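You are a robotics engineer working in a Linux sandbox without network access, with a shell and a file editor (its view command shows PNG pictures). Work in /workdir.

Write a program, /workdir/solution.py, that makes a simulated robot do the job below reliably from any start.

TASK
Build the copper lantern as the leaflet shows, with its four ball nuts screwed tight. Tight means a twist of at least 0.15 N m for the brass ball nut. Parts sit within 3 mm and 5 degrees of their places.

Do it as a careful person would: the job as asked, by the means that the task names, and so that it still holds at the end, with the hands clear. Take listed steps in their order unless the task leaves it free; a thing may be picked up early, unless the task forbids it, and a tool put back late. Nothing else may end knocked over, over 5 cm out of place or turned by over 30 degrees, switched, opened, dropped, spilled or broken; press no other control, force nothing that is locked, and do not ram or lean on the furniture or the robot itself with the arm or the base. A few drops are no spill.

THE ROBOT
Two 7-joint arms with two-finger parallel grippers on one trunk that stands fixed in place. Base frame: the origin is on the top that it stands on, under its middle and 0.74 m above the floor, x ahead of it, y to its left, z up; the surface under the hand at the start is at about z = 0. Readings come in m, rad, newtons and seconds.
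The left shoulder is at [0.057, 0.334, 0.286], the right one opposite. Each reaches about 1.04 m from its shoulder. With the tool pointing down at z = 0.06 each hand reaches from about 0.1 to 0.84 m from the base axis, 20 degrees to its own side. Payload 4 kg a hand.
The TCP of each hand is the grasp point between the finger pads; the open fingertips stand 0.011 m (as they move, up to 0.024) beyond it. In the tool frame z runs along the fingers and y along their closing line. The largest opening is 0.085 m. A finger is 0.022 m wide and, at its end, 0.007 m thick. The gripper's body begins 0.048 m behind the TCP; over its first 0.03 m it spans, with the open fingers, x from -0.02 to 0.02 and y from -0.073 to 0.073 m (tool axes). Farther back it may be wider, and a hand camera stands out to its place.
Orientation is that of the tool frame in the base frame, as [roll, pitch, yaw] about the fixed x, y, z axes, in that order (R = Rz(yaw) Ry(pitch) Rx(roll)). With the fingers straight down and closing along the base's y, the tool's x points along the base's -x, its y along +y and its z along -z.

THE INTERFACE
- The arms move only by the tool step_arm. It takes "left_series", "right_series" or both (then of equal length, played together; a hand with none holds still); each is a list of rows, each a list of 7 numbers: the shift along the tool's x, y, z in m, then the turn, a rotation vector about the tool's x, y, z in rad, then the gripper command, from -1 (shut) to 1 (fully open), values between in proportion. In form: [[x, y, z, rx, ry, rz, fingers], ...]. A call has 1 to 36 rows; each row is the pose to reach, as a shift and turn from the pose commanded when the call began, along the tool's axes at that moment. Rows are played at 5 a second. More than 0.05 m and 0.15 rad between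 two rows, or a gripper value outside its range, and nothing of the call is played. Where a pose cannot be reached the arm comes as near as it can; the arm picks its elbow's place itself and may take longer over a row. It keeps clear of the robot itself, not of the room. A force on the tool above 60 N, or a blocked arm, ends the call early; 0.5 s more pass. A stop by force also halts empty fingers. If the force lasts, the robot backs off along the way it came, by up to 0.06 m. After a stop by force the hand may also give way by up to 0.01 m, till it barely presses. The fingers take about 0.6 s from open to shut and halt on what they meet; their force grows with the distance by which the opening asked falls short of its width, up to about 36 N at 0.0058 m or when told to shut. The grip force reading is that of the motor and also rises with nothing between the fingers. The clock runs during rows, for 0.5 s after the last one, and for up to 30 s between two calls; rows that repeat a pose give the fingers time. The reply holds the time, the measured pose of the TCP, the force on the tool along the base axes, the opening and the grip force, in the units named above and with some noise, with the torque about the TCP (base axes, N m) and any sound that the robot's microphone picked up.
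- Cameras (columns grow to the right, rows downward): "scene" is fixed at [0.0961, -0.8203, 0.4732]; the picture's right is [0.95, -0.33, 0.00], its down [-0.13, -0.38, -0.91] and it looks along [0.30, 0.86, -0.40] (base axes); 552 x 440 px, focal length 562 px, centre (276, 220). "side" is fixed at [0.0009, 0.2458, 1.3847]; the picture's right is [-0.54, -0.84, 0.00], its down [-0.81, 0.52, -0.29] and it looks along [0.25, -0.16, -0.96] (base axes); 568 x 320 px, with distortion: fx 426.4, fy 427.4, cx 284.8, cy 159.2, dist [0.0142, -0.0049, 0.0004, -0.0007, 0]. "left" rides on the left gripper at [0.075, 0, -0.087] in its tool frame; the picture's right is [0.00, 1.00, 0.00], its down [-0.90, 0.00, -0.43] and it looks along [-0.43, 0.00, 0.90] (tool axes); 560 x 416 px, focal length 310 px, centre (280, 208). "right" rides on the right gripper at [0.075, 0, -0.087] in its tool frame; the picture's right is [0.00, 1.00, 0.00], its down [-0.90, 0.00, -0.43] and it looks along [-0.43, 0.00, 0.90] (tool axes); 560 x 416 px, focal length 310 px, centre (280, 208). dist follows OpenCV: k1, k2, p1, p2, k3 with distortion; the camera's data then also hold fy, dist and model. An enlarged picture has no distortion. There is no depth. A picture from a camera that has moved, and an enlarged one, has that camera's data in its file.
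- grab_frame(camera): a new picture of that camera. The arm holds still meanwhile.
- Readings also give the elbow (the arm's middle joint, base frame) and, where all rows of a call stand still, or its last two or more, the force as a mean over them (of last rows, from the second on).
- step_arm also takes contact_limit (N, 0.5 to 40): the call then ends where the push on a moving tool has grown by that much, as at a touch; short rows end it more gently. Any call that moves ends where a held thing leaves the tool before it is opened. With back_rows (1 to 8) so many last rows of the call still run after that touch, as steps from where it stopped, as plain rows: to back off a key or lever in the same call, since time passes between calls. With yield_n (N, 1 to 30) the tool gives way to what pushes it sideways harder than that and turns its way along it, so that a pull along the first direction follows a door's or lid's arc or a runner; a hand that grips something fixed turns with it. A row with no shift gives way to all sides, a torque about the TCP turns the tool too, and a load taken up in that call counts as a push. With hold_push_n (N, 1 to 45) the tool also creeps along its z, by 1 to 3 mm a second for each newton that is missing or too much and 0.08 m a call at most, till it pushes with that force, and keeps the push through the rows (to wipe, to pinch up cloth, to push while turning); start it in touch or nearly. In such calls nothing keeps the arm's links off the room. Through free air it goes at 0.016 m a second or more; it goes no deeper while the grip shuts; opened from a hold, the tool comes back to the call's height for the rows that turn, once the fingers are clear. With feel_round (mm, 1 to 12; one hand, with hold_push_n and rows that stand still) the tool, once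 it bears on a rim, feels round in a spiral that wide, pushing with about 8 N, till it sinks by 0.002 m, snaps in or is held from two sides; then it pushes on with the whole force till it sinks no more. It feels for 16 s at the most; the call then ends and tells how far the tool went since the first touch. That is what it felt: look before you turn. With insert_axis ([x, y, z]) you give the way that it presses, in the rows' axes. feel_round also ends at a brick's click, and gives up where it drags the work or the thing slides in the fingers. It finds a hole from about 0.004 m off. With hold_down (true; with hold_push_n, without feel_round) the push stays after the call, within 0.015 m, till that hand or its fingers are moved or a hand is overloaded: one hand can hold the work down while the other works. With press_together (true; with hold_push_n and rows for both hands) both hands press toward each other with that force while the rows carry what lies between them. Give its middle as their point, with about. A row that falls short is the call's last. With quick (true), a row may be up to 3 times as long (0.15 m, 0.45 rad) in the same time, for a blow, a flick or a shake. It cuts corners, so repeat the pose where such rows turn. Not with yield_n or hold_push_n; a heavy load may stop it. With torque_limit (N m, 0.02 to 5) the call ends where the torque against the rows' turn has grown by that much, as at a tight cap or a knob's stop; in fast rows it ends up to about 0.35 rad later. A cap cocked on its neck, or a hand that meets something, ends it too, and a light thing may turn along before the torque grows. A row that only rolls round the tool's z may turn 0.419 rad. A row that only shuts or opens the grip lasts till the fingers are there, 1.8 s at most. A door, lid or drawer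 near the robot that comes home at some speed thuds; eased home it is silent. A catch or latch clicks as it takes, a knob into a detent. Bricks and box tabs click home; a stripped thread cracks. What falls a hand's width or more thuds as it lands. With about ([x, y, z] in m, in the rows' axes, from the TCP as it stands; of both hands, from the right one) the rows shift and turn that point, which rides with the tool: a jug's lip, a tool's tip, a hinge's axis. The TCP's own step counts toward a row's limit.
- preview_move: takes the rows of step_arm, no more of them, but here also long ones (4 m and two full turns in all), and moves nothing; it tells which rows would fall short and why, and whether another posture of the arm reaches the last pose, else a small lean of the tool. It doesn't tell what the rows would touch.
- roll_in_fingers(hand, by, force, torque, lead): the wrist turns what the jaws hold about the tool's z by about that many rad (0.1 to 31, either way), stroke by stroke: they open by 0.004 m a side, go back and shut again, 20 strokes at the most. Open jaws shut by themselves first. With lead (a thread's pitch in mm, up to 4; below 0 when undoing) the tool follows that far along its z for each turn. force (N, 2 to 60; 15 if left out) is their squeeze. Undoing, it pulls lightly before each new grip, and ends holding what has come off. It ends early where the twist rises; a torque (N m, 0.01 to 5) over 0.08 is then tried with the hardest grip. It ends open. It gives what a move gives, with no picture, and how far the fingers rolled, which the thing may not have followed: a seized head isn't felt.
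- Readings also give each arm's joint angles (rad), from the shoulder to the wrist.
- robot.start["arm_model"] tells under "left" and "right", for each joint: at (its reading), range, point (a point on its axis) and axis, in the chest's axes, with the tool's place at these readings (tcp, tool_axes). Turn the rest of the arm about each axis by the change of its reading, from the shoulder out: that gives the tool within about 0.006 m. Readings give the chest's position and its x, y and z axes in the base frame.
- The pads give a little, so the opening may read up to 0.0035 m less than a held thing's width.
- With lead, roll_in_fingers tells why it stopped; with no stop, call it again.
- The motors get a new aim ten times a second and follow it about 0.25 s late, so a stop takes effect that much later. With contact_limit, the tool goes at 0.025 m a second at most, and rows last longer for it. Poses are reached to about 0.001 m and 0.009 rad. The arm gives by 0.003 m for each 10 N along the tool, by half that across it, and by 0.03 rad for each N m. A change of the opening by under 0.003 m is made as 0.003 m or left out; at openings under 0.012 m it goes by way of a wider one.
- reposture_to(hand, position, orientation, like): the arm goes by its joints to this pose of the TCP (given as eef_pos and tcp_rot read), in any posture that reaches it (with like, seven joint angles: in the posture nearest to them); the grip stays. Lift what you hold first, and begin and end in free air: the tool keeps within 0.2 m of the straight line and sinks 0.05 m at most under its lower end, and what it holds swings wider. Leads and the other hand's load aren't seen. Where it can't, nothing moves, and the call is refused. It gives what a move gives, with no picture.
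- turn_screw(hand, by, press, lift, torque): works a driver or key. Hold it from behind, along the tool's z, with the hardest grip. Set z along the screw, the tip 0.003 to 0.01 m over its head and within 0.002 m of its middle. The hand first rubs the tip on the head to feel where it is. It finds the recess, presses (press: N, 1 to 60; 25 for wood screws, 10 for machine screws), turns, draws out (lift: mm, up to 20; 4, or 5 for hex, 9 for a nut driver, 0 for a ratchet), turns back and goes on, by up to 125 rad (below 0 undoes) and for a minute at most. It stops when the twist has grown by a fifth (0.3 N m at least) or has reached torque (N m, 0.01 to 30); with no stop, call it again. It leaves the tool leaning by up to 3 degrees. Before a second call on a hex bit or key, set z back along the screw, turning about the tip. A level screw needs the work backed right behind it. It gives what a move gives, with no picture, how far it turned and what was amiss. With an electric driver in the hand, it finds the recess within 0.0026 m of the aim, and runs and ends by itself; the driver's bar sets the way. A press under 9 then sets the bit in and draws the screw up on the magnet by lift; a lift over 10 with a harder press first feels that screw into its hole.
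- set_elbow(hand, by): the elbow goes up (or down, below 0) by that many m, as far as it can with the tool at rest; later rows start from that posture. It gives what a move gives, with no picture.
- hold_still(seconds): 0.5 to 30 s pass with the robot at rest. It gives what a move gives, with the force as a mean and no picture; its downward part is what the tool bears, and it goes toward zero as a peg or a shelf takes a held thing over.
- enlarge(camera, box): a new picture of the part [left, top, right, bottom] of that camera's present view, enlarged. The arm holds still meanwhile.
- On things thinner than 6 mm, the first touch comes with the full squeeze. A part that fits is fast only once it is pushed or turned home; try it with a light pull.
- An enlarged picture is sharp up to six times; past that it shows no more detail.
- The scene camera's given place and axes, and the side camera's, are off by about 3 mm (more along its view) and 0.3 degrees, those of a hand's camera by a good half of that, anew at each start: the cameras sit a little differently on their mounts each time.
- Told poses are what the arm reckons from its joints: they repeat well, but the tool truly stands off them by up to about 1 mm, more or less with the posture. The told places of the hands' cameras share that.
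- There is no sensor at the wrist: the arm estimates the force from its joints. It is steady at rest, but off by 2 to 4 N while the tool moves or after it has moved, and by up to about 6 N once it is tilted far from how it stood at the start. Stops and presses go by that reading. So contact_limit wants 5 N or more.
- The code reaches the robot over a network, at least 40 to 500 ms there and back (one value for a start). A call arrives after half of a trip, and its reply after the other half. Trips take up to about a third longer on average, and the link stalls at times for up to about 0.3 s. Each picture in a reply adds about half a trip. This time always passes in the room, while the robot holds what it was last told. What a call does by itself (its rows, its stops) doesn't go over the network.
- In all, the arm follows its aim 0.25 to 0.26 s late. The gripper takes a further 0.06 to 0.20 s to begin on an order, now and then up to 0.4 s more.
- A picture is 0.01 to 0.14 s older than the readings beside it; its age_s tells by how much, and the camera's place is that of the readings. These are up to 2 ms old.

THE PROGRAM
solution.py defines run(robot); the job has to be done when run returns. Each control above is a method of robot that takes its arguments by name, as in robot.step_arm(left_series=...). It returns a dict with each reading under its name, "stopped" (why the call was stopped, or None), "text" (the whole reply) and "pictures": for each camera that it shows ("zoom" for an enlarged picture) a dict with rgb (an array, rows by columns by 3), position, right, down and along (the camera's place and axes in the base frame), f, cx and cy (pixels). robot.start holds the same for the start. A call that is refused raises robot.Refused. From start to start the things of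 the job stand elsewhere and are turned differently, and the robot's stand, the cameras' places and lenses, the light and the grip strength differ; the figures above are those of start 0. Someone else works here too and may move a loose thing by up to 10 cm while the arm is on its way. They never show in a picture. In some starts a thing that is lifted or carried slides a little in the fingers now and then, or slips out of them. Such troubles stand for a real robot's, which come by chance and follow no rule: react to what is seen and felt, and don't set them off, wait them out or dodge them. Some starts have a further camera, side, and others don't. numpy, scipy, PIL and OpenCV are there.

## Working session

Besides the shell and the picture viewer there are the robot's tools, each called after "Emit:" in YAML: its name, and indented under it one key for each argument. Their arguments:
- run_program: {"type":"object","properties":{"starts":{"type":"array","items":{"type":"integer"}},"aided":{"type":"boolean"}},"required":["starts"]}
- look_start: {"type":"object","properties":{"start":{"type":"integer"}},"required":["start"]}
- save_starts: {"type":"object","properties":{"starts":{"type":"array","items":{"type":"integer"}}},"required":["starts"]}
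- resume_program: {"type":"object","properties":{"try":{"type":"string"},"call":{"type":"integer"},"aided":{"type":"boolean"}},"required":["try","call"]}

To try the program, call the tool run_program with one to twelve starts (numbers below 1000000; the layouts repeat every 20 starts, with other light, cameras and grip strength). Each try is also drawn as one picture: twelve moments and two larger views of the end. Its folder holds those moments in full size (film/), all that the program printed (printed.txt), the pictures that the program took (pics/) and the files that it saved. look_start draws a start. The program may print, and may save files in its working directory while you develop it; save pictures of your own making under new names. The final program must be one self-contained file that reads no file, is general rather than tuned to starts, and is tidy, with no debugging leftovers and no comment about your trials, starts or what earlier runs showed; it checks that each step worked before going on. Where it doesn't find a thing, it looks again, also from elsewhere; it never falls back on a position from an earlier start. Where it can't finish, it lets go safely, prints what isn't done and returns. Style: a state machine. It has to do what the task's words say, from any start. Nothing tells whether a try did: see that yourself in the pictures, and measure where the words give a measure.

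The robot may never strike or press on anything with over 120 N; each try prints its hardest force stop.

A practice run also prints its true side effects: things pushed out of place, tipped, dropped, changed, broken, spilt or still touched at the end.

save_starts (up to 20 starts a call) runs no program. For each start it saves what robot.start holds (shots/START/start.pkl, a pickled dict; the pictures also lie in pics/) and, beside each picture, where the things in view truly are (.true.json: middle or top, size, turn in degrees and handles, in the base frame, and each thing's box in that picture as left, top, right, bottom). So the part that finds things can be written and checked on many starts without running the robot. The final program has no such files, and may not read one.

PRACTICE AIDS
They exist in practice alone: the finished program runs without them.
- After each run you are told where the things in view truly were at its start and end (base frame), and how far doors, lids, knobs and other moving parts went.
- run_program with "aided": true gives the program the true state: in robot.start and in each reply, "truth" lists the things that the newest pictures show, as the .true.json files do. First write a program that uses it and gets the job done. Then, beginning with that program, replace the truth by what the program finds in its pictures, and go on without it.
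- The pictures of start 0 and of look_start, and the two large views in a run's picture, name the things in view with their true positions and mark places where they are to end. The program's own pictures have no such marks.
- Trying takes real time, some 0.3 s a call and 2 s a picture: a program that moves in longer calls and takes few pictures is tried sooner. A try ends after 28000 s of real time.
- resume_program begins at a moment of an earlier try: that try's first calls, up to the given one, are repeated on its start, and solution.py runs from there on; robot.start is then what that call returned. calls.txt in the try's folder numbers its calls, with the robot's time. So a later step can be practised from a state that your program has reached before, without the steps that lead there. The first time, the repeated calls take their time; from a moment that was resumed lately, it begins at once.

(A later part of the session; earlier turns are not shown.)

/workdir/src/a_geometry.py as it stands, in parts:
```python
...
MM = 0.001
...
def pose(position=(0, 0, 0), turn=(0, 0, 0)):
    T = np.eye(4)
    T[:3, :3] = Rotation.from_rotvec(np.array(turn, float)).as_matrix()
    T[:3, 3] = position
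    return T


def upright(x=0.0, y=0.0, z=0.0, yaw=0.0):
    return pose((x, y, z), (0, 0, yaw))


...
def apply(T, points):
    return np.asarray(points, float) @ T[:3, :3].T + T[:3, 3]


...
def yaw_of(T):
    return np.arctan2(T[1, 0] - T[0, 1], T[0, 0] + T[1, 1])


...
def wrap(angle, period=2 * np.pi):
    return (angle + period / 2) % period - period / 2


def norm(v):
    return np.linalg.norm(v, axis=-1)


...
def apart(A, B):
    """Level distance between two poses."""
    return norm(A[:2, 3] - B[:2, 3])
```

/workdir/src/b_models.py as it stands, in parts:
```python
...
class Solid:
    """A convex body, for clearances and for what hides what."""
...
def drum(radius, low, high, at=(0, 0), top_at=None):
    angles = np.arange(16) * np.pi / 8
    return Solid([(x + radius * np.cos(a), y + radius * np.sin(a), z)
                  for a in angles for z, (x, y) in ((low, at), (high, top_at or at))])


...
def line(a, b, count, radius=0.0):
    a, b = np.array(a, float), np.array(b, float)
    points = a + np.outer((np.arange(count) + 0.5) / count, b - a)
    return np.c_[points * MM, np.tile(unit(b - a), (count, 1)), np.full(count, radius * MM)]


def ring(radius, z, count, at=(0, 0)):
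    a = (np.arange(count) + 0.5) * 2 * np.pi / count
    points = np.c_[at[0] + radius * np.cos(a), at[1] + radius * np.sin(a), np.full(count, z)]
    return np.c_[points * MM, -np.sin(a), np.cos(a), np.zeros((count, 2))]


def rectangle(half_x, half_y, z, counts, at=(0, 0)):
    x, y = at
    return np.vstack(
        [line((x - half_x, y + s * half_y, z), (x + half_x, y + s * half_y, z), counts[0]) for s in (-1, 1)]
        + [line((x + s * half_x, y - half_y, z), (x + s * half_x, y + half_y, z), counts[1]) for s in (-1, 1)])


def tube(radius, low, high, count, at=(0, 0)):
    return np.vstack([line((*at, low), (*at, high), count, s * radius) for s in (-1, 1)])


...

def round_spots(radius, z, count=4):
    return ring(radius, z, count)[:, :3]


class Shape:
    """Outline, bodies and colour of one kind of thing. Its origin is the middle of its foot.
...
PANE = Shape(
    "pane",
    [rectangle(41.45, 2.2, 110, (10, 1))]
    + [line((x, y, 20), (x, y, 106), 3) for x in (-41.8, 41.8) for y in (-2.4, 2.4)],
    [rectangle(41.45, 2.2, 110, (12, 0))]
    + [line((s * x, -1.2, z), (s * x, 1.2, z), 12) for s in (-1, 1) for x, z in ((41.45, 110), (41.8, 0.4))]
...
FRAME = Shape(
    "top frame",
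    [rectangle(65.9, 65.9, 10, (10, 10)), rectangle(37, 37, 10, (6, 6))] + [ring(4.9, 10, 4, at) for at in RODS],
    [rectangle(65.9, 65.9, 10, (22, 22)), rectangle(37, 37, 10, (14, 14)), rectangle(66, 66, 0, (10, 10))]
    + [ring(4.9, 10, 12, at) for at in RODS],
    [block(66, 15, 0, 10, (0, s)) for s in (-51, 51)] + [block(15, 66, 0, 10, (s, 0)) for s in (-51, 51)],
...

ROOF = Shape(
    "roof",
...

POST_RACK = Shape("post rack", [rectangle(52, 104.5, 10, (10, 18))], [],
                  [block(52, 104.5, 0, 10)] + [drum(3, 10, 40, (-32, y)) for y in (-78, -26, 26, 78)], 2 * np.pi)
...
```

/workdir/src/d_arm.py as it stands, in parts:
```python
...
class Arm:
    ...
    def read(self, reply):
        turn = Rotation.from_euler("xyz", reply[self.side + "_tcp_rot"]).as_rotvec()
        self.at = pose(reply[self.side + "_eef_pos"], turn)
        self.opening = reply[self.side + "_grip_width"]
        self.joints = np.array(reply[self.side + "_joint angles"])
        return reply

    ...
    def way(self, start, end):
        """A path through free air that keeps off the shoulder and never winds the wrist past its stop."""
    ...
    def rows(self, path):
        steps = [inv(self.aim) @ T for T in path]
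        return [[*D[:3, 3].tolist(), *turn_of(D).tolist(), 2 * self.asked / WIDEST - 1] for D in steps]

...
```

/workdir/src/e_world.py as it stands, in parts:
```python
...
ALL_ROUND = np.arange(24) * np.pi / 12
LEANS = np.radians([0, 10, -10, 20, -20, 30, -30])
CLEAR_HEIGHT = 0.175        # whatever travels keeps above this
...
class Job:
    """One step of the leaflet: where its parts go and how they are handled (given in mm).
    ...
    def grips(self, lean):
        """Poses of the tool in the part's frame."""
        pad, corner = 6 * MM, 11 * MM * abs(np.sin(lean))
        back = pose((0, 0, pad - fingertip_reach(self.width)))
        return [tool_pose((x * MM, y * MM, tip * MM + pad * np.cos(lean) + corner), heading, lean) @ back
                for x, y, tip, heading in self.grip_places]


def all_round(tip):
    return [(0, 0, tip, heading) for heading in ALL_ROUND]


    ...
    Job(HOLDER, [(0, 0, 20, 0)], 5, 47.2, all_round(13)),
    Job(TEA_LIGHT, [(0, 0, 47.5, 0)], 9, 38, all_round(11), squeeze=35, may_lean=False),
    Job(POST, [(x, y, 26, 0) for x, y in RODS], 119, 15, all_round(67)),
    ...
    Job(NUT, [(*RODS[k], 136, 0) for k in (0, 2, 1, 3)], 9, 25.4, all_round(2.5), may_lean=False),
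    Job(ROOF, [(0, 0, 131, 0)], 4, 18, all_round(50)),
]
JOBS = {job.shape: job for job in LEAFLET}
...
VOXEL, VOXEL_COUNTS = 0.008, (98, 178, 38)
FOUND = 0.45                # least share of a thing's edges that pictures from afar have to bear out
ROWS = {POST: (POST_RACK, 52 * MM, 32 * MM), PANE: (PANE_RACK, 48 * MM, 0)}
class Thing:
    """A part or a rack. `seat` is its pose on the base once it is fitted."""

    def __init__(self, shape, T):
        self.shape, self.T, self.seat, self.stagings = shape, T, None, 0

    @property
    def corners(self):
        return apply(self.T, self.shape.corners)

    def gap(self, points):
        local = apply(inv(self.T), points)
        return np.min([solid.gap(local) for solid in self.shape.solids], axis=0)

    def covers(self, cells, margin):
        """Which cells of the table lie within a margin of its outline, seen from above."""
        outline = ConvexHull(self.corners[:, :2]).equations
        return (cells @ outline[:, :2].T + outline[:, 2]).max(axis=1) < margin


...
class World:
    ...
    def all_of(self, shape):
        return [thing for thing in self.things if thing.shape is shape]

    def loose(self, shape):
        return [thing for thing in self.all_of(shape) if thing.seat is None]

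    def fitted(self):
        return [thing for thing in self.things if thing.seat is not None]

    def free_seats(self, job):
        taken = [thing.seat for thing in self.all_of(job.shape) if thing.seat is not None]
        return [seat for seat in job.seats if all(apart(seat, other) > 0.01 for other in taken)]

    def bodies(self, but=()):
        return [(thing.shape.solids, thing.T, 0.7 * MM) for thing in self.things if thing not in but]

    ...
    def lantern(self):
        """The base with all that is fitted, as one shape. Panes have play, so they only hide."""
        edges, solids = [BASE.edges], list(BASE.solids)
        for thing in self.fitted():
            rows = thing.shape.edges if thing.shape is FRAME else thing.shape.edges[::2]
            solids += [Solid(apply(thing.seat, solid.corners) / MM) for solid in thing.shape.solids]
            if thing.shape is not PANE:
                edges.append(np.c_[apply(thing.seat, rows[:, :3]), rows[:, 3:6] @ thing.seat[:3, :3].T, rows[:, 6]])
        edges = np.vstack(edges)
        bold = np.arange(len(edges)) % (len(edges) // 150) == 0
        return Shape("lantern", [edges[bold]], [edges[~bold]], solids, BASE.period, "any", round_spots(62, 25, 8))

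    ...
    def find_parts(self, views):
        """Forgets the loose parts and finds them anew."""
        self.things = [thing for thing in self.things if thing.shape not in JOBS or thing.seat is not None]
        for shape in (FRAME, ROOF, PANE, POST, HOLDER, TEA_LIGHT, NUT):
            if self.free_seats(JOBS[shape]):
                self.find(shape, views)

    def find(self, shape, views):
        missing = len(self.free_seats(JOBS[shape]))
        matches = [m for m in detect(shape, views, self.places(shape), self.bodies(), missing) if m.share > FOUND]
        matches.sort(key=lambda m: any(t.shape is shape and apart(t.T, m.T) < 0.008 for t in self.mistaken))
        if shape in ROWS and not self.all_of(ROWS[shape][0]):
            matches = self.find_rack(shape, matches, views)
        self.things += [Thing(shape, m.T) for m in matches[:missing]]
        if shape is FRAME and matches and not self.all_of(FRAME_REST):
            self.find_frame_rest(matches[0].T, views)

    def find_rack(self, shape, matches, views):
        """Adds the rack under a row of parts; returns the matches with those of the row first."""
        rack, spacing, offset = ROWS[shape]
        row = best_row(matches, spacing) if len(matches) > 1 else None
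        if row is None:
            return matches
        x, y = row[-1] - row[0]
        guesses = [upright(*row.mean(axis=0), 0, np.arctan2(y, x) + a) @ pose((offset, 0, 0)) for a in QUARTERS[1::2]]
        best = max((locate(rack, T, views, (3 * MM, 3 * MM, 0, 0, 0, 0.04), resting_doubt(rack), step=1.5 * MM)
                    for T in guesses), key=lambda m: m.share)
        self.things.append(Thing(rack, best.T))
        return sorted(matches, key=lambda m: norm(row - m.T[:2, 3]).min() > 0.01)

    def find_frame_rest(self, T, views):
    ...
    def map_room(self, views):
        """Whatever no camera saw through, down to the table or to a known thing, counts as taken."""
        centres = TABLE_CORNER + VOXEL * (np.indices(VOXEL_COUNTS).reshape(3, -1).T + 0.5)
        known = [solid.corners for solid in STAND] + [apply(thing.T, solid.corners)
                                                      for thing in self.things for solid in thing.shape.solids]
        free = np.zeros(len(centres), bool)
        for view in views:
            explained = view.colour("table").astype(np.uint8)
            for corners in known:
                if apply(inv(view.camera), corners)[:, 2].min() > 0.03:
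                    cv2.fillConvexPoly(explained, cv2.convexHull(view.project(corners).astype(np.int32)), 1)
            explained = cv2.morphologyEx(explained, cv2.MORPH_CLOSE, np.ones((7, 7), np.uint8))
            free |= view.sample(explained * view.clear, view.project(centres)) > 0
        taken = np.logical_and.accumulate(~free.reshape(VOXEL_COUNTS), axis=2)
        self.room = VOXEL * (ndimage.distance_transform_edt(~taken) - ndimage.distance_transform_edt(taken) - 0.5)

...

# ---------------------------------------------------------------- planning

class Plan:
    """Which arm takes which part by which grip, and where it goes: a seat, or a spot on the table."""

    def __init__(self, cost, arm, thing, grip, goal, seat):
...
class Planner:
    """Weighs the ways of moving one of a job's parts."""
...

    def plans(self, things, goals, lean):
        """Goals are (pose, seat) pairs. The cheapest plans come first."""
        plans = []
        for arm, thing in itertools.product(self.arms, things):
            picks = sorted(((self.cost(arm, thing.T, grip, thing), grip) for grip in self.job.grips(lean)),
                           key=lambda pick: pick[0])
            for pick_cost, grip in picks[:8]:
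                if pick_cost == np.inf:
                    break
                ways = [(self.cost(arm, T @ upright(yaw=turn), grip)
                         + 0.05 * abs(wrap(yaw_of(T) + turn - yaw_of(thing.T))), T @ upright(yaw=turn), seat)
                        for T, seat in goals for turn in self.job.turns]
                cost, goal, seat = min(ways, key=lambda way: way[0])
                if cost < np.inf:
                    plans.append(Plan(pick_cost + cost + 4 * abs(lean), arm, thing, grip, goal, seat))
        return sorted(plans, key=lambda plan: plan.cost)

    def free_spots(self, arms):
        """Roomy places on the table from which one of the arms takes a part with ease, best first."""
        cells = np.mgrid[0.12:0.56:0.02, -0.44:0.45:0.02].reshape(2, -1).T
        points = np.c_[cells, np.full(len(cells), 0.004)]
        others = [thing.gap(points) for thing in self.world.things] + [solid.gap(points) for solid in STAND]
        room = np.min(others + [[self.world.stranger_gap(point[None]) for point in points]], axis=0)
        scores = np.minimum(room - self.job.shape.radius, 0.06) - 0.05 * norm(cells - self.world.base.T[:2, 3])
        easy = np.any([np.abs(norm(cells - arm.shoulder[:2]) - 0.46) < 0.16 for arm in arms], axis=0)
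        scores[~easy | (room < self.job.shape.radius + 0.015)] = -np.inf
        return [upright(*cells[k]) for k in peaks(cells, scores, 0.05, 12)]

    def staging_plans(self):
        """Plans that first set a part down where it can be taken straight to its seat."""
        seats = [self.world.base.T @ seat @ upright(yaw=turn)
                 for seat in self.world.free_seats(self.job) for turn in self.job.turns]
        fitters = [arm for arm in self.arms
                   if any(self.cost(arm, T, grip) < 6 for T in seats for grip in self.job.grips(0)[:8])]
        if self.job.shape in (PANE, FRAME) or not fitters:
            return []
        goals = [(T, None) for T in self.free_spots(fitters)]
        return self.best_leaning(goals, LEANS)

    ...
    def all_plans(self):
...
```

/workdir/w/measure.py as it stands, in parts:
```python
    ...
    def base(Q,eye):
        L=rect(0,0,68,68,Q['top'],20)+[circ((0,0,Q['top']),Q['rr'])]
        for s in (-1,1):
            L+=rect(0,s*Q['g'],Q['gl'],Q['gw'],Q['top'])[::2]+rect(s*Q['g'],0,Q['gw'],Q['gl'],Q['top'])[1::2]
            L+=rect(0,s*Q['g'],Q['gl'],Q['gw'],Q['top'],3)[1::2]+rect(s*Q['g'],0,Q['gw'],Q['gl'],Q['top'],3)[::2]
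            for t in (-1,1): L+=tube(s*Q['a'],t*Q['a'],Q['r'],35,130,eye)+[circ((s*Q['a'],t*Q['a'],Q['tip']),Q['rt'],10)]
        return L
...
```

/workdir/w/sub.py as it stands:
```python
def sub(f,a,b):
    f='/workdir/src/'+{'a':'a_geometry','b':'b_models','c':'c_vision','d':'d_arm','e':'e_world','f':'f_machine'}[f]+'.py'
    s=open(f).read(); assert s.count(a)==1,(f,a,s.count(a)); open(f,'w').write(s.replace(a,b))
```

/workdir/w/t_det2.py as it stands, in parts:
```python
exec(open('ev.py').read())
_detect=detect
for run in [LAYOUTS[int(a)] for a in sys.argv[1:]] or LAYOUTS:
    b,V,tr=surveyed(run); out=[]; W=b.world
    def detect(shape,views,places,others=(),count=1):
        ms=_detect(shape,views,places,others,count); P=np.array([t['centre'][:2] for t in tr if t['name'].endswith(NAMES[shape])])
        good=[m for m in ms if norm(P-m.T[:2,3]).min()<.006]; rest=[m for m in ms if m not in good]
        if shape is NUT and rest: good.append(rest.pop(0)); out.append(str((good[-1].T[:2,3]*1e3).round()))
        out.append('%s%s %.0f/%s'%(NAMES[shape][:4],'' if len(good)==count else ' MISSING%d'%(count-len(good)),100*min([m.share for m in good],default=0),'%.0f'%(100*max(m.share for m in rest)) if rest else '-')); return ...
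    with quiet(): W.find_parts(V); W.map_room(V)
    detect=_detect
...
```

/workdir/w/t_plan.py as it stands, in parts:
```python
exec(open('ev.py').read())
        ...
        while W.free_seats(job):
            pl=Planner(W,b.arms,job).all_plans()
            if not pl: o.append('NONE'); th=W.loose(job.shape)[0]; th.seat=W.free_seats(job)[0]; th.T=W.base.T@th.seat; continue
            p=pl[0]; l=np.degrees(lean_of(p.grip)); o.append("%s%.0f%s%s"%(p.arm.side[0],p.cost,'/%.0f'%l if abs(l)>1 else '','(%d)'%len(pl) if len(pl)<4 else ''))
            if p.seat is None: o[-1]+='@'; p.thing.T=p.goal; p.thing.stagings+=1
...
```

View /workdir/w/a.png

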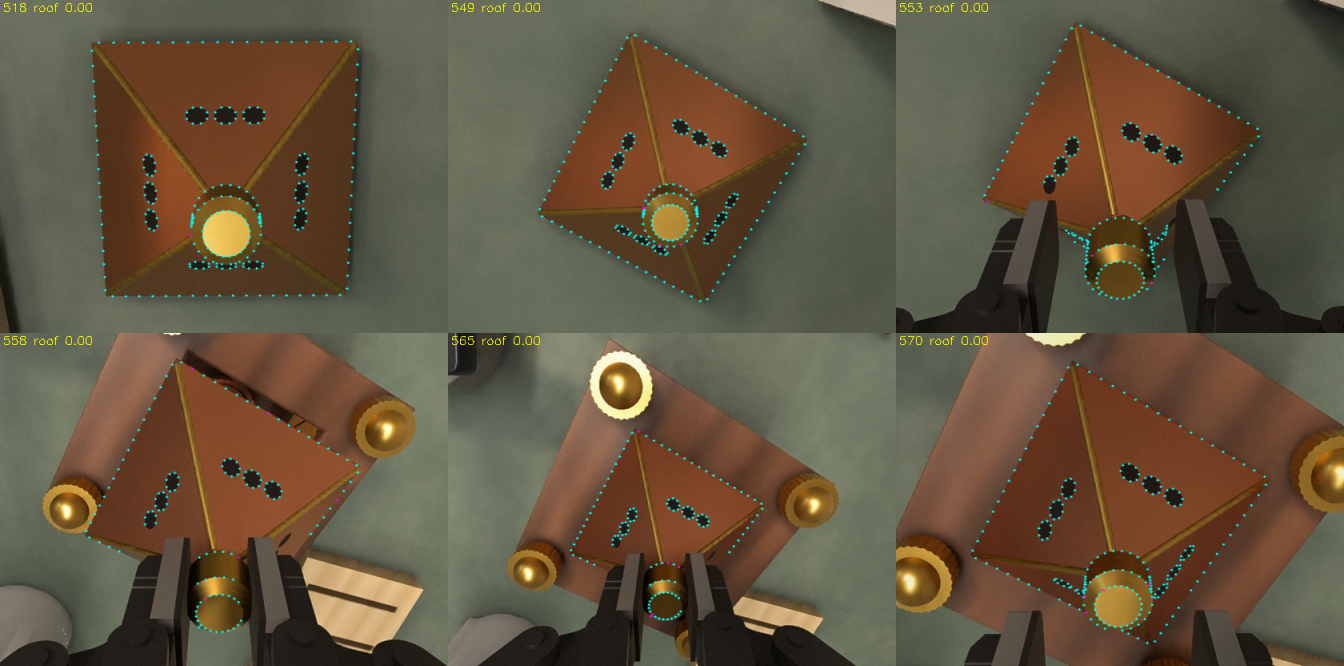

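```bash
cd /workdir/w; python3 - <<'E'
from sub import sub
def between(f,a,b):
    s=open('../src/'+f+'.py').read(); return s[s.index(a):s.index(b)] if b else s[s.index(a):]
sub('b','def round_spots(','''def placed(edge, T):
    return np.c_[apply(T, edge[:, :3]), edge[:, 3:6] @ T[:3, :3].T, edge[:, 6]]


def round_spots(''')
sub('b',between('b_models','ROOF = Shape(','POST_RACK ='),'''VENTS = [placed(ring(3.05, 0, 6), upright(yaw=a) @ pose((21.95 * MM, y * MM, 29.8 * MM), (0, 0.905, 0)))
         for a in QUARTERS for y in (-8, 0, 8)]

ROOF = Shape(
    "roof",
    [rectangle(39.15, 39.15, 8, (8, 8)), ring(6, 73, 6)]
    + [line((x, y, 8), (x / 5, y / 5, 48), 3) for x in (-39, 39) for y in (-39, 39)],
    [rectangle(39.15, 39.15, 8, (18, 18)), ring(6, 73, 24), ring(9, 70, 20), ring(9, 58, 20), tube(9, 59, 68, 4)]
    + VENTS,
    [Solid([(x, y, z) for x in (-39, 39) for y in (-39, 39) for z in (4, 8)] + [(0, 0, 57.5)]),
     drum(9, 58, 70), drum(6, 70, 73)],
    np.pi / 2, "copper", round_spots(30, 18, 8))

''')
sub('e','Job(ROOF, [(0, 0, 131, 0)], 4, 18','Job(ROOF, [(0, 0, 129, 0)], 7, 18')
sub('e','9, 38, all_round(11), squeeze','9, 38, all_round(10.5), squeeze')
sub('e','edges.append(np.c_[apply(thing.seat, rows[:, :3]), rows[:, 3:6] @ thing.seat[:3, :3].T, rows[:, 6]])','edges.append(placed(rows, thing.seat))')
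sub('e','LEANS = np.radians([0, 10, -10, 20, -20, 30, -30])','LEANS = np.radians([0, 10, -10, 20, -20, 30, -30, 40, -40])')
sub('e','''    """A part or a rack. `seat` is its pose on the base once it is fitted."""

    def __init__(self, shape, T):
        self.shape, self.T, self.seat, self.stagings = shape, T, None, 0
''','''    """A part or a rack. A fitted part has a `seat` on the base and the `plan` that brought it there."""

    def __init__(self, shape, T):
        self.shape, self.T = shape, T
        self.seat = self.plan = None
        self.checked = self.tight = self.astray = False
        self.stagings = self.touch_ups = 0
''')
sub('e','''        return [thing for thing in self.all_of(shape) if thing.seat is None]
''','''        """The parts that may be taken next; one that lies askew on the lantern comes before all others."""
        things = [thing for thing in self.all_of(shape) if thing.seat is None]
        return [thing for thing in things if thing.astray] or things
''')
sub('e','''        self.things = [thing for thing in self.things if thing.shape not in JOBS or thing.seat is not None]
''','''        self.things = [t for t in self.things if t.shape not in JOBS or t.seat is not None or t.astray]
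''')
sub('e','''        matches = [m for m in detect(shape, views, self.places(shape), self.bodies(), missing) if m.share > FOUND]
        matches.sort(key=lambda m: any(t.shape is shape and apart(t.T, m.T) < 0.008 for t in self.mistaken))
        if shape in ROWS and not self.all_of(ROWS[shape][0]):
            matches = self.find_rack(shape, matches, views)
''','''        matches = [m for m in detect(shape, views, self.places(shape), self.bodies(), missing) if m.share > FOUND]
        if shape in ROWS and not self.all_of(ROWS[shape][0]):
            self.find_rack(shape, matches, views)
        for match in matches:
            match.share -= 0.1 * sum(t.shape is shape and apart(t.T, match.T) < 0.008 for t in self.mistaken)
            match.share += 0.2 * self.in_rack(shape, match.T)
        matches = sorted((m for m in matches if m.share > FOUND + 0.08), key=lambda m: -m.share)
''')
sub('e','''    def find_rack(self, shape, matches, views):
        """Adds the rack under a row of parts; returns the matches with those of the row first."""
''','''    def in_rack(self, shape, T):
        """Whether a part at this pose stands in one of its rack's four places."""
        if shape not in ROWS:
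            return False
        rack, spacing, offset = ROWS[shape]
        places = [(-offset, k * spacing, 0) for k in (-1.5, -0.5, 0.5, 1.5)]
        return any(norm(apply(t.T, places)[:, :2] - T[:2, 3]).min() < 0.008 for t in self.all_of(rack))

    def find_rack(self, shape, matches, views):
        """Adds the rack under a row of parts."""
''')
sub('e','''        if row is None:
            return matches
''','''        if row is None:
            return
''')
sub('e','''        return sorted(matches, key=lambda m: norm(row - m.T[:2, 3]).min() > 0.01)
''','')
sub('e','''        """Whatever no camera saw through, down to the table or to a known thing, counts as taken."""
''','''        """Whatever no camera saw through, down to the table or to a known thing, counts as taken.

        The tall things are leaflets, whose faces slope away from the robot.
        """
''')
sub('e','''        self.room = VOXEL *''','''        tall = taken[..., round(0.15 / VOXEL)]
        slopes = 3 + 2.1 * ndimage.distance_transform_edt(tall, sampling=(1, 10))
        taken[tall] &= np.arange(VOXEL_COUNTS[2]) < slopes[tall, None]
        self.room = VOXEL *''')
sub('e',between('e_world','    def staging_plans(self):',None),'''    def staging_goals(self):
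        """Spots where a part can be set down, to be taken from there straight to its seat."""
        seats = [self.world.base.T @ seat @ upright(yaw=turn)
                 for seat in self.world.free_seats(self.job) for turn in self.job.turns]
        fitters = [arm for arm in self.arms
                   if any(self.cost(arm, T, grip) < 6 for T in seats for grip in self.job.grips(0)[:8])]
        return [(T, None) for T in self.free_spots(fitters)] if fitters else []

    def best_first(self):
        """Yields the plans by cost; leaning grips and detours are only worked out when they are needed."""
        goals = {False: [(self.world.base.T @ seat, seat) for seat in self.world.free_seats(self.job)]}
        kinds = [(4 * abs(lean), lean, False) for lean in self.job.leans]
        if self.job.shape not in (PANE, FRAME):
            kinds += [(4 * abs(lean) + DETOUR, lean, True) for lean in LEANS]
        plans = []
        for least, lean, staged in sorted(kinds):
            while plans and plans[0].cost < least + 1.5:
                yield plans.pop(0)
            if staged not in goals:
                goals[staged] = self.staging_goals()
            plans = sorted(plans + self.plans(goals[staged], lean, least), key=lambda plan: plan.cost)
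        yield from plans
''')
sub('e',between('e_world','    def plans(self, things, goals, lean):','    def free_spots('),'''    def plans(self, goals, lean, extra):
        """The best way to one of the goals, which are (pose, seat) pairs, for each good grip."""
        plans = []
        for arm, thing in itertools.product(self.arms, self.world.loose(self.job.shape) if goals else []):
            picks = sorted(((self.cost(arm, thing.T, grip, thing), grip) for grip in self.job.grips(lean)),
                           key=lambda pick: pick[0])
            for pick_cost, grip in picks[:8]:
                if pick_cost == np.inf:
                    break
                ways = [(self.cost(arm, T @ upright(yaw=turn), grip)
                         + 0.05 * abs(wrap(yaw_of(T) + turn - yaw_of(thing.T))), T @ upright(yaw=turn), seat)
                        for T, seat in goals for turn in self.job.turns]
                cost, goal, seat = min(ways, key=lambda way: way[0])
                if cost < np.inf:
                    cost += pick_cost + extra + 2 * DETOUR * thing.stagings * (seat is None)
                    plans.append(Plan(cost, arm, thing, grip, goal, seat))
        return plans

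''')
sub('e','''# ---------------------------------------------------------------- planning
''','''# ---------------------------------------------------------------- planning

DETOUR = 5                  # the cost of setting a part down on the way

''')
t=open('t_plan.py').read().replace("pl=Planner(W,b.arms,job).all_plans()","pl=list(itertools.islice(Planner(W,b.arms,job).best_first(),1))").replace("'(%d)'%len(pl) if len(pl)<4 else ''","''"); open('t_plan.py','w').write(t)
E
(python3 t_det2.py 0 1 2 3 4 5 6 7 8 9 > o1.txt & python3 t_det2.py 10 11 12 13 14 15 16 17 18 19 > o2.txt; wait); cat o1.txt o2.txt | awk '{print $1,$4,$5}' | tr '\n' ';'; grep MISS o?.txt; echo; (python3 t_plan.py 0 1 2 3 4 5 6 7 8 9 > o1.txt & python3 t_plan.py 10 11 12 13 14 15 16 17 18 19 > o2.txt; wait); cat o1.txt o2.txt | cut -d'|' -f1,2,5,6,7
```

```text
0 roof 72/27;1 roof 83/29;2 roof 72/28;3 roof 79/34;4 roof 70/26;5 roof 69/31;6 roof 81/34;7 roof 60/34;8 roof 72/26;9 roof 77/34;10 roof 72/32;11 roof 66/34;12 roof 65/31;13 roof 72/31;14 roof 72/29;15 roof 77/33;16 roof 57/32;17 roof 78/34;18 roof 76/38;19 roof 73/30;
0 l0 | r1 | l1 | r1 l2 r2 r6/-10@ l2 | r0 4s
1 l0 | r6/-10@ l1 | l1 | l1 r1 l2 r5@ l2 | r0 4s
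2 r0 | r6/-10@ r1 | l3 | l1 r4 r6/-10@ r2 l15/10@ r2 | r0 13s
3 r1/-10 | r2 | l1 | l1 r3 l8/-20@ l1 r10/-40@ l2 | r0 6s
4 l0 | r1 | l1 | r1 l2 r2 r2 | r0 3s
5 l0 | r1 | r1 | r1 l2 r2 r2 | r0 3s
6 l0 | r1 | r1 | l1 r1 r1 r2 | r0 3s
7 r0 | l1 | l1 | l2 r3 r7/-20@ l2 l7/-20@ l2 | r0 5s
8 l0 | r1 | l1 | r1 l2 r3 l7/-10@ l2 | r0 3s
9 l0 | r1 | l1 | r1 l1 r2 r2 | r0 3s
10 r0 | l1 | l1 | r1 r2 l2 r6/-10@ r2 | l0 4s
11 l0 | l1 | l1 | r1 r4 l7 l6/-20@ l2 | r0 4s
12 r0 | l1 | l1 | r2 r2 l2 l2 | r0 3s
13 l0 | r6/-10@ r1 | r1 | l2 l7 r6/-20@ l2 l8/20@ l2 | r0 7s
14 l0 | r7/-30@ l1 | l2 | r2 r2 l2 l4 | r0 3s
15 r0 | r1 | l1 | l1 r2 r2 r2 | r0 3s
16 r0 | r1 | r1 | r1 l2 l2 r3 | r0 3s
17 r0 | r1 | l1 | l2 r2 l2 r3 | r0 3s
18 r0 | r1 | l1 | r1 r1 l2 r6/-10@ r2 | l0 3s
19 r0 | l1 | l1 | r1 l1 r2 l7 | r0 3s
```

```bash
cd /workdir; wc -l src/*; cat src/f_machine.py
```

```text
   91 src/a_geometry.py
  213 src/b_models.py
  312 src/c_vision.py
  220 src/d_arm.py
  363 src/e_world.py
  382 src/f_machine.py
 1581 total


# ---------------------------------------------------------------- the state machine

class State(enum.Enum):
    SURVEY = enum.auto()
    CHOOSE = enum.auto()
    APPROACH = enum.auto()
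    GRASP = enum.auto()
    CARRY = enum.auto()
    ALIGN = enum.auto()
    INSERT = enum.auto()
    SCREW = enum.auto()
    RELEASE = enum.auto()
    CHECK = enum.auto()
    PUT_BACK = enum.auto()
    RECOVER = enum.auto()
    INSPECT = enum.auto()
    GIVE_UP = enum.auto()
    DONE = enum.auto()


SURVEY_ROWS = {"left": (0.39, 0.22, 0.05, -0.12), "right": (-0.56, -0.39, -0.22, -0.05, 0.12)}
HOVER = 6 * MM
CONFIRMED = 0.55            # least share of a thing's edges that a close picture has to bear out
TIGHT = 0.3                 # N m; twice what the leaflet asks, as the wrist's reading is rough
LONGEST_THREAD = 70         # rad
MOST_TROUBLES = 6           # in a row, with no part fitted between them


class Builder:
    """Each state is a method that returns the next state."""

    def __init__(self, robot):
        self.robot = robot
        self.arms = [Arm(robot, "left"), Arm(robot, "right")]
        self.world = World()
        self.calibrated = self.stale = False
        self.job = self.plan = None
        self.held = None            # the part's pose in the tool frame, while one is held
        self.surveys = self.troubles = self.misses = 0

    # ------------------------------------------------------------ looking

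    def make_way_for(self, arm):
        for other in self.arms:
            if other is not arm:
                other.park()

    def survey_views(self):
        """Pictures of the whole table; each survey takes them from other places."""
        views, aside = [], (0, 0.04, -0.04)[self.surveys % 3]
        for arm in self.arms:
            self.make_way_for(arm)
            arm.asked = WIDEST
            for k, y in enumerate(SURVEY_ROWS[arm.side]):
                x = (0.42, 0.25)[(k + (arm.side == "left") + self.surveys) % 2]
                arm.swing(tool_pose((x, y + aside + arm.sign * 0.075, 0.38), -arm.sign * np.pi / 2))
                views.append(arm.look())
        self.surveys += 1
        return views

    def calibrate_cameras(self):
        base = self.world.base
        for arm in reversed(self.arms):
            self.make_way_for(arm)
            way = base.T[:2, 3] - arm.shoulder[:2]
            x, y = arm.shoulder[:2] + unit(way) * np.clip(norm(way), 0.2, 0.64)
            views = []
            for twist in (-2.2, -0.75, 0.75, 2.2):
                arm.swing(tool_pose((x, y, 0.215), np.arctan2(way[1], way[0]) + arm.sign * twist))
                views.append(arm.look(base.corners))
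            base.T = calibrate(arm.lens, views, base.T)
        self.calibrated = True

    def sight_part(self, span, turn):
        """Finds the wanted part within `span` of where it was seen; returns the view."""
        arm, thing = self.plan.arm, self.plan.thing
        view = arm.look(thing.corners, span + 3 * MM)
        spans = (span, span, 0, 0, 0, turn if thing.shape.period else 0)
        match = locate(thing.shape, level(thing.T), [view], spans, resting_doubt(thing.shape),
                       self.world.bodies(but=[thing]), step=span / 7)
        if match.share < CONFIRMED or match.count < 20:
            self.world.mistaken.append(thing)
            raise Trouble(f"the {thing.shape.name} is not where it was")
        thing.T = match.T
        return view

    def sight_lantern(self, span, doubt):
        """Finds the lantern within `span` of where it was seen, if enough of it shows."""
        arm, world = self.plan.arm, self.world
        lantern, others = world.lantern(), world.bodies(but=[world.base] + world.fitted())
        view = arm.look(apply(world.base.T, lantern.corners), span)
        match = locate(lantern, grounded(world.base.T), [view], (span, span, 0, 0, 0, span / 0.1),
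                       [doubt, doubt, 0.7 * MM, 0.003, 0.003, doubt / 0.1], others, step=1.2 * MM)
        if match.count < 60:
            return
        if match.share < FOUND:
            self.stale = True
            raise Trouble("the lantern is not where it was")
        world.move_base(match.T)

    def sight_held(self):
        """Finds how the part now sits in the fingers. Only edges that run across the picture show a slide."""
        arm, thing, shape = self.plan.arm, self.plan.thing, self.job.shape
        if not self.holding():
            raise Trouble(f"the {shape.name} is no longer between the fingers")
        start = arm.at @ self.held
        view = arm.look(apply(start, shape.corners), 8 * MM)
        across = shape.edges[np.abs(view.trace(shape.edges, start[None])[1][0, :, 1]) > 0.5]
        spin = {ROOF: 0.05, FRAME: 0.01, PANE: 0.005}.get(shape, 1e-6)
        doubt = [0.6 * MM, 0.3 * MM, 0.4 * MM, 0.005, 0.01, spin]
        pivot = tool_pose(arm.at[:3, 3], heading_of(arm.at))
        firm = fit(shape, start, [view], doubt, pivot=pivot, reach=1.2 * MM, edges=across)
        slid = locate(shape, start @ pose((0, 0, -5 * MM)), [view], (3 * MM, 0, 8 * MM, 0, 0.03, 0),
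                      [2 * MM, 0.3 * MM, 8 * MM, 0.005, 0.015, spin], pivot=pivot, step=0.7 * MM, edges=across)
        match = fit(shape, (slid if slid.share > firm.share + 0.12 else firm).T, [view], doubt, pivot=pivot,
                    reach=0.7 * MM)
        if match.share < CONFIRMED:
            raise Trouble(f"the {shape.name} does not show in the fingers")
        self.held, thing.T = inv(view.tool) @ match.T, match.T

    def sight_placed(self):
        """Finds the part that was let go, at its goal or close to it."""
        arm, thing, goal = self.plan.arm, self.plan.thing, self.goal()
        view, others = arm.look(apply(goal, thing.shape.corners), 8 * MM), self.world.bodies(but=[thing])
        spin = 0.05 if thing.shape.period else 1e-6
        match = locate(thing.shape, goal, [view], (2 * MM, 2 * MM, 0, 0, 0, 0),
                       [2 * MM, 2 * MM, 0.7 * MM, 0.02 if thing.shape is PANE else 0.01, 0.01, spin], others)
        astray = locate(thing.shape, raised(goal, 5 * MM), [view], (7 * MM, 7 * MM, 7 * MM, 0, 0, 0),
                        [8 * MM, 8 * MM, 8 * MM, 0.05, 0.05, spin], others, step=1.4 * MM)
        if astray.share > match.share + 0.15:
            match = astray
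        if match.share < FOUND:
            raise Trouble(f"the {thing.shape.name} does not show where it was put")
        return match.T

    # ------------------------------------------------------------ handling

    def holding(self):
        return self.held is not None and self.plan.arm.opening > self.job.squeeze + 1.2 * MM

    def grip_pose(self):
        T, grip = self.plan.thing.T, self.plan.grip
        tool = level(T) @ grip
        tool[:2, 3] = (T @ grip)[:2, 3]
        return tool

    def grip_held(self):
        """The part's pose in the fingers that have just shut; the pads centre and square it."""
        offset = inv(self.plan.arm.at) @ self.grip_pose()
        return pose(offset[:3, 3] * (1, 0, 1), turn_of(offset) * (0, 1, 0)) @ inv(self.plan.grip)

    def goal(self):
        """Where the held part's foot has to go."""
        plan = self.plan
        if plan.seat is None:
            return plan.goal
        seat = level(self.world.base.T) @ plan.seat
        return seat @ upright(yaw=min(self.job.turns, key=lambda a: abs(wrap(yaw_of(seat) + a - yaw_of(plan.goal)))))

    def entry(self):
        """How far above its goal the held part can first touch."""
        if self.plan.seat is not None:
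            return self.job.entry
        return 0.03 if self.job.shape in ROWS else 0

    def bring_foot_to(self, foot, guarded=False):
        """Moves the held part, and makes up for what the arm stays short."""
        arm = self.plan.arm
        tool = foot @ inv(self.held)
        if not guarded:
            arm.slide(tool)
        elif arm.feel(straight(arm.aim, tool, 0.005), 10):
            raise Trouble(f"the {self.job.shape.name} met something on its way down")
        for _ in range(2):
            short = (foot - arm.at @ self.held)[:3, 3] * (1, 1, 0)
            if norm(short) > 0.4 * MM:
                arm.nudge(0.8 * short)
        self.plan.thing.T = arm.at @ self.held

    def withdraw(self):
        """Opens the fingers and takes them clear of the part and all around it."""
        arm = self.plan.arm
        arm.grip(max(self.job.straddle, arm.asked))
        self.held = None
        arm.rise_to(max(CLEAR_HEIGHT, self.plan.thing.corners[:, 2].max()) + 0.038)

    # ------------------------------------------------------------ states

    def survey(self):
        """Finds the base and all loose parts from above."""
        if not self.surveys:
            for arm in self.arms:
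                arm.rise_to(0.38)
            for arm in sorted(self.arms, key=lambda arm: -arm.sign * arm.at[1, 3]):
                arm.unwind()
        views = self.survey_views()
        if self.calibrated:
            self.world.find_lantern(views)
        else:
            self.world.find_base(views)
            self.calibrate_cameras()
        self.world.find_parts(views)
        self.world.map_room(views)
        self.stale = False
        return State.CHOOSE

    def choose(self):
        """Takes the leaflet's next step and picks a part, an arm and a grip for it."""
        self.plan, self.misses = None, 0
        self.job = next((job for job in LEAFLET if self.world.free_seats(job)), None)
        if self.job is None:
            return State.INSPECT
        if not self.world.loose(self.job.shape):
            raise Trouble(f"no {self.job.shape.name} was found")
        for plan in Planner(self.world, self.arms, self.job).all_plans()[:12]:
            self.make_way_for(plan.arm)
            above_part, above_goal = overhead(plan.thing.T, plan.grip), overhead(plan.goal, plan.grip)
            if plan.arm.can_follow([above_part, plan.thing.T @ plan.grip, above_part,
                                    viewpoint(plan.goal, plan.grip), above_goal, plan.goal @ plan.grip]):
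                self.plan = plan
                return State.APPROACH
        raise Trouble(f"neither arm can move the {self.job.shape.name}")

    def approach(self):
        """Checks the part from above and lowers the open fingers round it."""
        arm, thing, grip = self.plan.arm, self.plan.thing, self.plan.grip
        arm.asked = self.job.straddle
        arm.swing(overhead(level(thing.T), grip))
        self.sight_part(9 * MM, 0.09)
        tool = self.grip_pose()
        arm.follow(straight(arm.aim, raised(tool, arm.aim[2, 3] - tool[2, 3])))
        if arm.feel(straight(arm.aim, tool, 0.005), 9):
            raise Trouble(f"the hand met something on its way to the {thing.shape.name}")
        return State.GRASP

    def grasp(self):
        """Centres the fingers on the part and shuts them."""
        arm, thing = self.plan.arm, self.plan.thing
        view = self.sight_part(4 * MM, 0.04)
        miss = (self.grip_pose() - view.tool)[:3, 3]
        if norm(miss) > 0.6 * MM:
            arm.nudge(miss)
        arm.grip(self.job.squeeze)
        if abs(arm.opening - self.job.width + 1 * MM) > 3 * MM:
            raise Trouble(f"the fingers did not take the {thing.shape.name}")
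        self.held, self.plan.origin = self.grip_held(), level(thing.T)
        return State.CARRY

    def carry(self):
        """Lifts the part and takes it over its goal."""
        arm, grip = self.plan.arm, self.plan.grip
        arm.rise_to(overhead(self.plan.goal, grip)[2, 3])
        arm.swing(viewpoint(self.goal(), grip))
        return State.ALIGN

    def align(self):
        """Lines the part up over its goal: first from travelling height, then from just above."""
        seated = self.plan.seat is not None
        self.sight_held()
        if seated:
            self.sight_lantern(7 * MM, 10 * MM)
        goal, height = self.goal(), self.entry() + HOVER
        self.bring_foot_to(raised(goal, CLEAR_HEIGHT - goal[2, 3]))
        self.bring_foot_to(raised(goal, height), guarded=True)
        if seated and CLEAR_HEIGHT - goal[2, 3] - height > 0.06:
            self.sight_lantern(1.2 * MM, 0.7 * MM)
            self.bring_foot_to(raised(self.goal(), height))
        return State.INSERT

    def insert(self):
        """Lowers the part until it bears, and checks that this is at its seat."""
        arm, name = self.plan.arm, self.job.shape.name
        on_thread = self.job.shape is NUT and self.plan.seat is not None
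        bottom = self.goal()[2, 3] + (THREAD if on_thread else 0)
        drop = (arm.at @ self.held)[2, 3] - bottom
        entered = min(HOVER + 4 * MM, drop)
        marks = [raised(arm.aim, -depth) for depth in (0, entered, max(drop - 4 * MM, entered), drop + 8 * MM)]
        path = [T for a, b, stride in zip(marks, marks[1:], (1 * MM, 5 * MM, 1 * MM)) for T in straight(a, b, stride)]
        touched = arm.feel(path, 8)
        self.plan.thing.T = arm.at @ self.held
        left = self.plan.thing.T[2, 3] - bottom
        _log(f"  touched {touched} at {left / MM:.1f} mm")
        if not touched:
            raise Trouble(f"the {name} found nothing to stand on")
        if self.plan.seat is None:
            return State.RELEASE
        if left > np.clip(self.entry() / 2, 3 * MM, 5 * MM):
            raise Trouble(f"the {name} stopped {left / MM:.0f} mm above its seat")
        self.sight_lantern(2.4 * MM, 1 * MM)
        return State.SCREW if on_thread else State.RELEASE

    def screw(self):
        """Runs the nut down until the twist has reached the tightening torque twice in a row."""
        arm, rolled, stops = self.plan.arm, 0.0, 0
        self.held = None
        while stops < 2:
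            if rolled > LONGEST_THREAD:
                raise Trouble("the ball nut does not come tight")
            turned, tight = arm.roll(2.0 if stops else 31.0, TIGHT)
            rolled, stops = rolled + max(turned, 1.0), (stops + 1) * tight
        return State.RELEASE

    def release(self):
        """Lets go and rises clear."""
        self.plan.thing.T = self.goal()
        self.withdraw()
        return State.CHECK

    def check(self):
        """Looks whether the part stands where it was put; if not, it counts as loose again."""
        arm, thing, world = self.plan.arm, self.plan.thing, self.world
        arm.slide(arm.aim)
        if self.plan.seat is None:
            thing.stagings += 1
            return State.SURVEY if self.stale else State.CHOOSE
        self.sight_lantern(6 * MM, 5 * MM)
        goal, thing.T = self.goal(), self.sight_placed()
        miss = norm(apply(thing.T, thing.shape.middle) - apply(goal, thing.shape.middle))
        _log("  off", (apply(thing.T, thing.shape.middle) - apply(goal, thing.shape.middle)) / MM, tilt_of(thing.T))
        if miss > 3 * MM or tilt_of(thing.T) > np.radians(5):
            print(f"CHECK: the {thing.shape.name} sits {miss / MM:.0f} mm off its place")
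            self.troubles += 1
            return State.CHOOSE if self.troubles <= MOST_TROUBLES else State.GIVE_UP
        thing.seat, self.troubles = self.plan.seat, 0
        world.move_base(world.base.T)
        return State.CHOOSE

    def put_back(self):
        """Returns the held part to where it was taken from."""
        self.plan.seat, self.plan.goal = None, self.plan.origin
        return State.CARRY

    def recover(self):
        """Tries again with the part that is still held, or else takes stock anew."""
        if self.troubles > MOST_TROUBLES:
            return State.GIVE_UP
        if self.holding():
            self.misses += 1
            return State.PUT_BACK if self.stale or self.misses > 2 else State.CARRY
        if self.plan:
            self.withdraw()
        self.plan = None
        return State.SURVEY

    def inspect(self):
        """Looks at the finished lantern and takes both hands away."""
        for arm in self.arms:
            arm.park()
        print("The lantern is built.")
        return State.DONE

    def give_up(self):
        """Sets down what is held, takes the hands away and tells what is not done."""
        for job in LEAFLET:
            if self.world.free_seats(job):
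                print(f"Not done: {len(self.world.free_seats(job))} x {job.shape.name}")
        if self.holding():
            arm = self.plan.arm
            arm.rise_to(overhead(self.plan.origin, self.plan.grip)[2, 3])
            arm.swing(overhead(self.plan.origin, self.plan.grip))
            arm.feel(straight(arm.aim, raised(self.plan.origin, -5 * MM) @ inv(self.held), 0.004), 8)
        if self.plan:
            self.withdraw()
        for arm in self.arms:
            arm.park()
        return State.DONE

    def step(self, state):
        try:
            return getattr(self, state.name.lower())()
        except (Trouble, self.robot.Refused) as trouble:
            print(f"{state.name}: {trouble}")
            self.troubles += 1
            return State.DONE if state is State.GIVE_UP else State.RECOVER


def run(robot):
    builder, state = Builder(robot), State.SURVEY
    while state is not State.DONE:
        state = builder.step(state)
```

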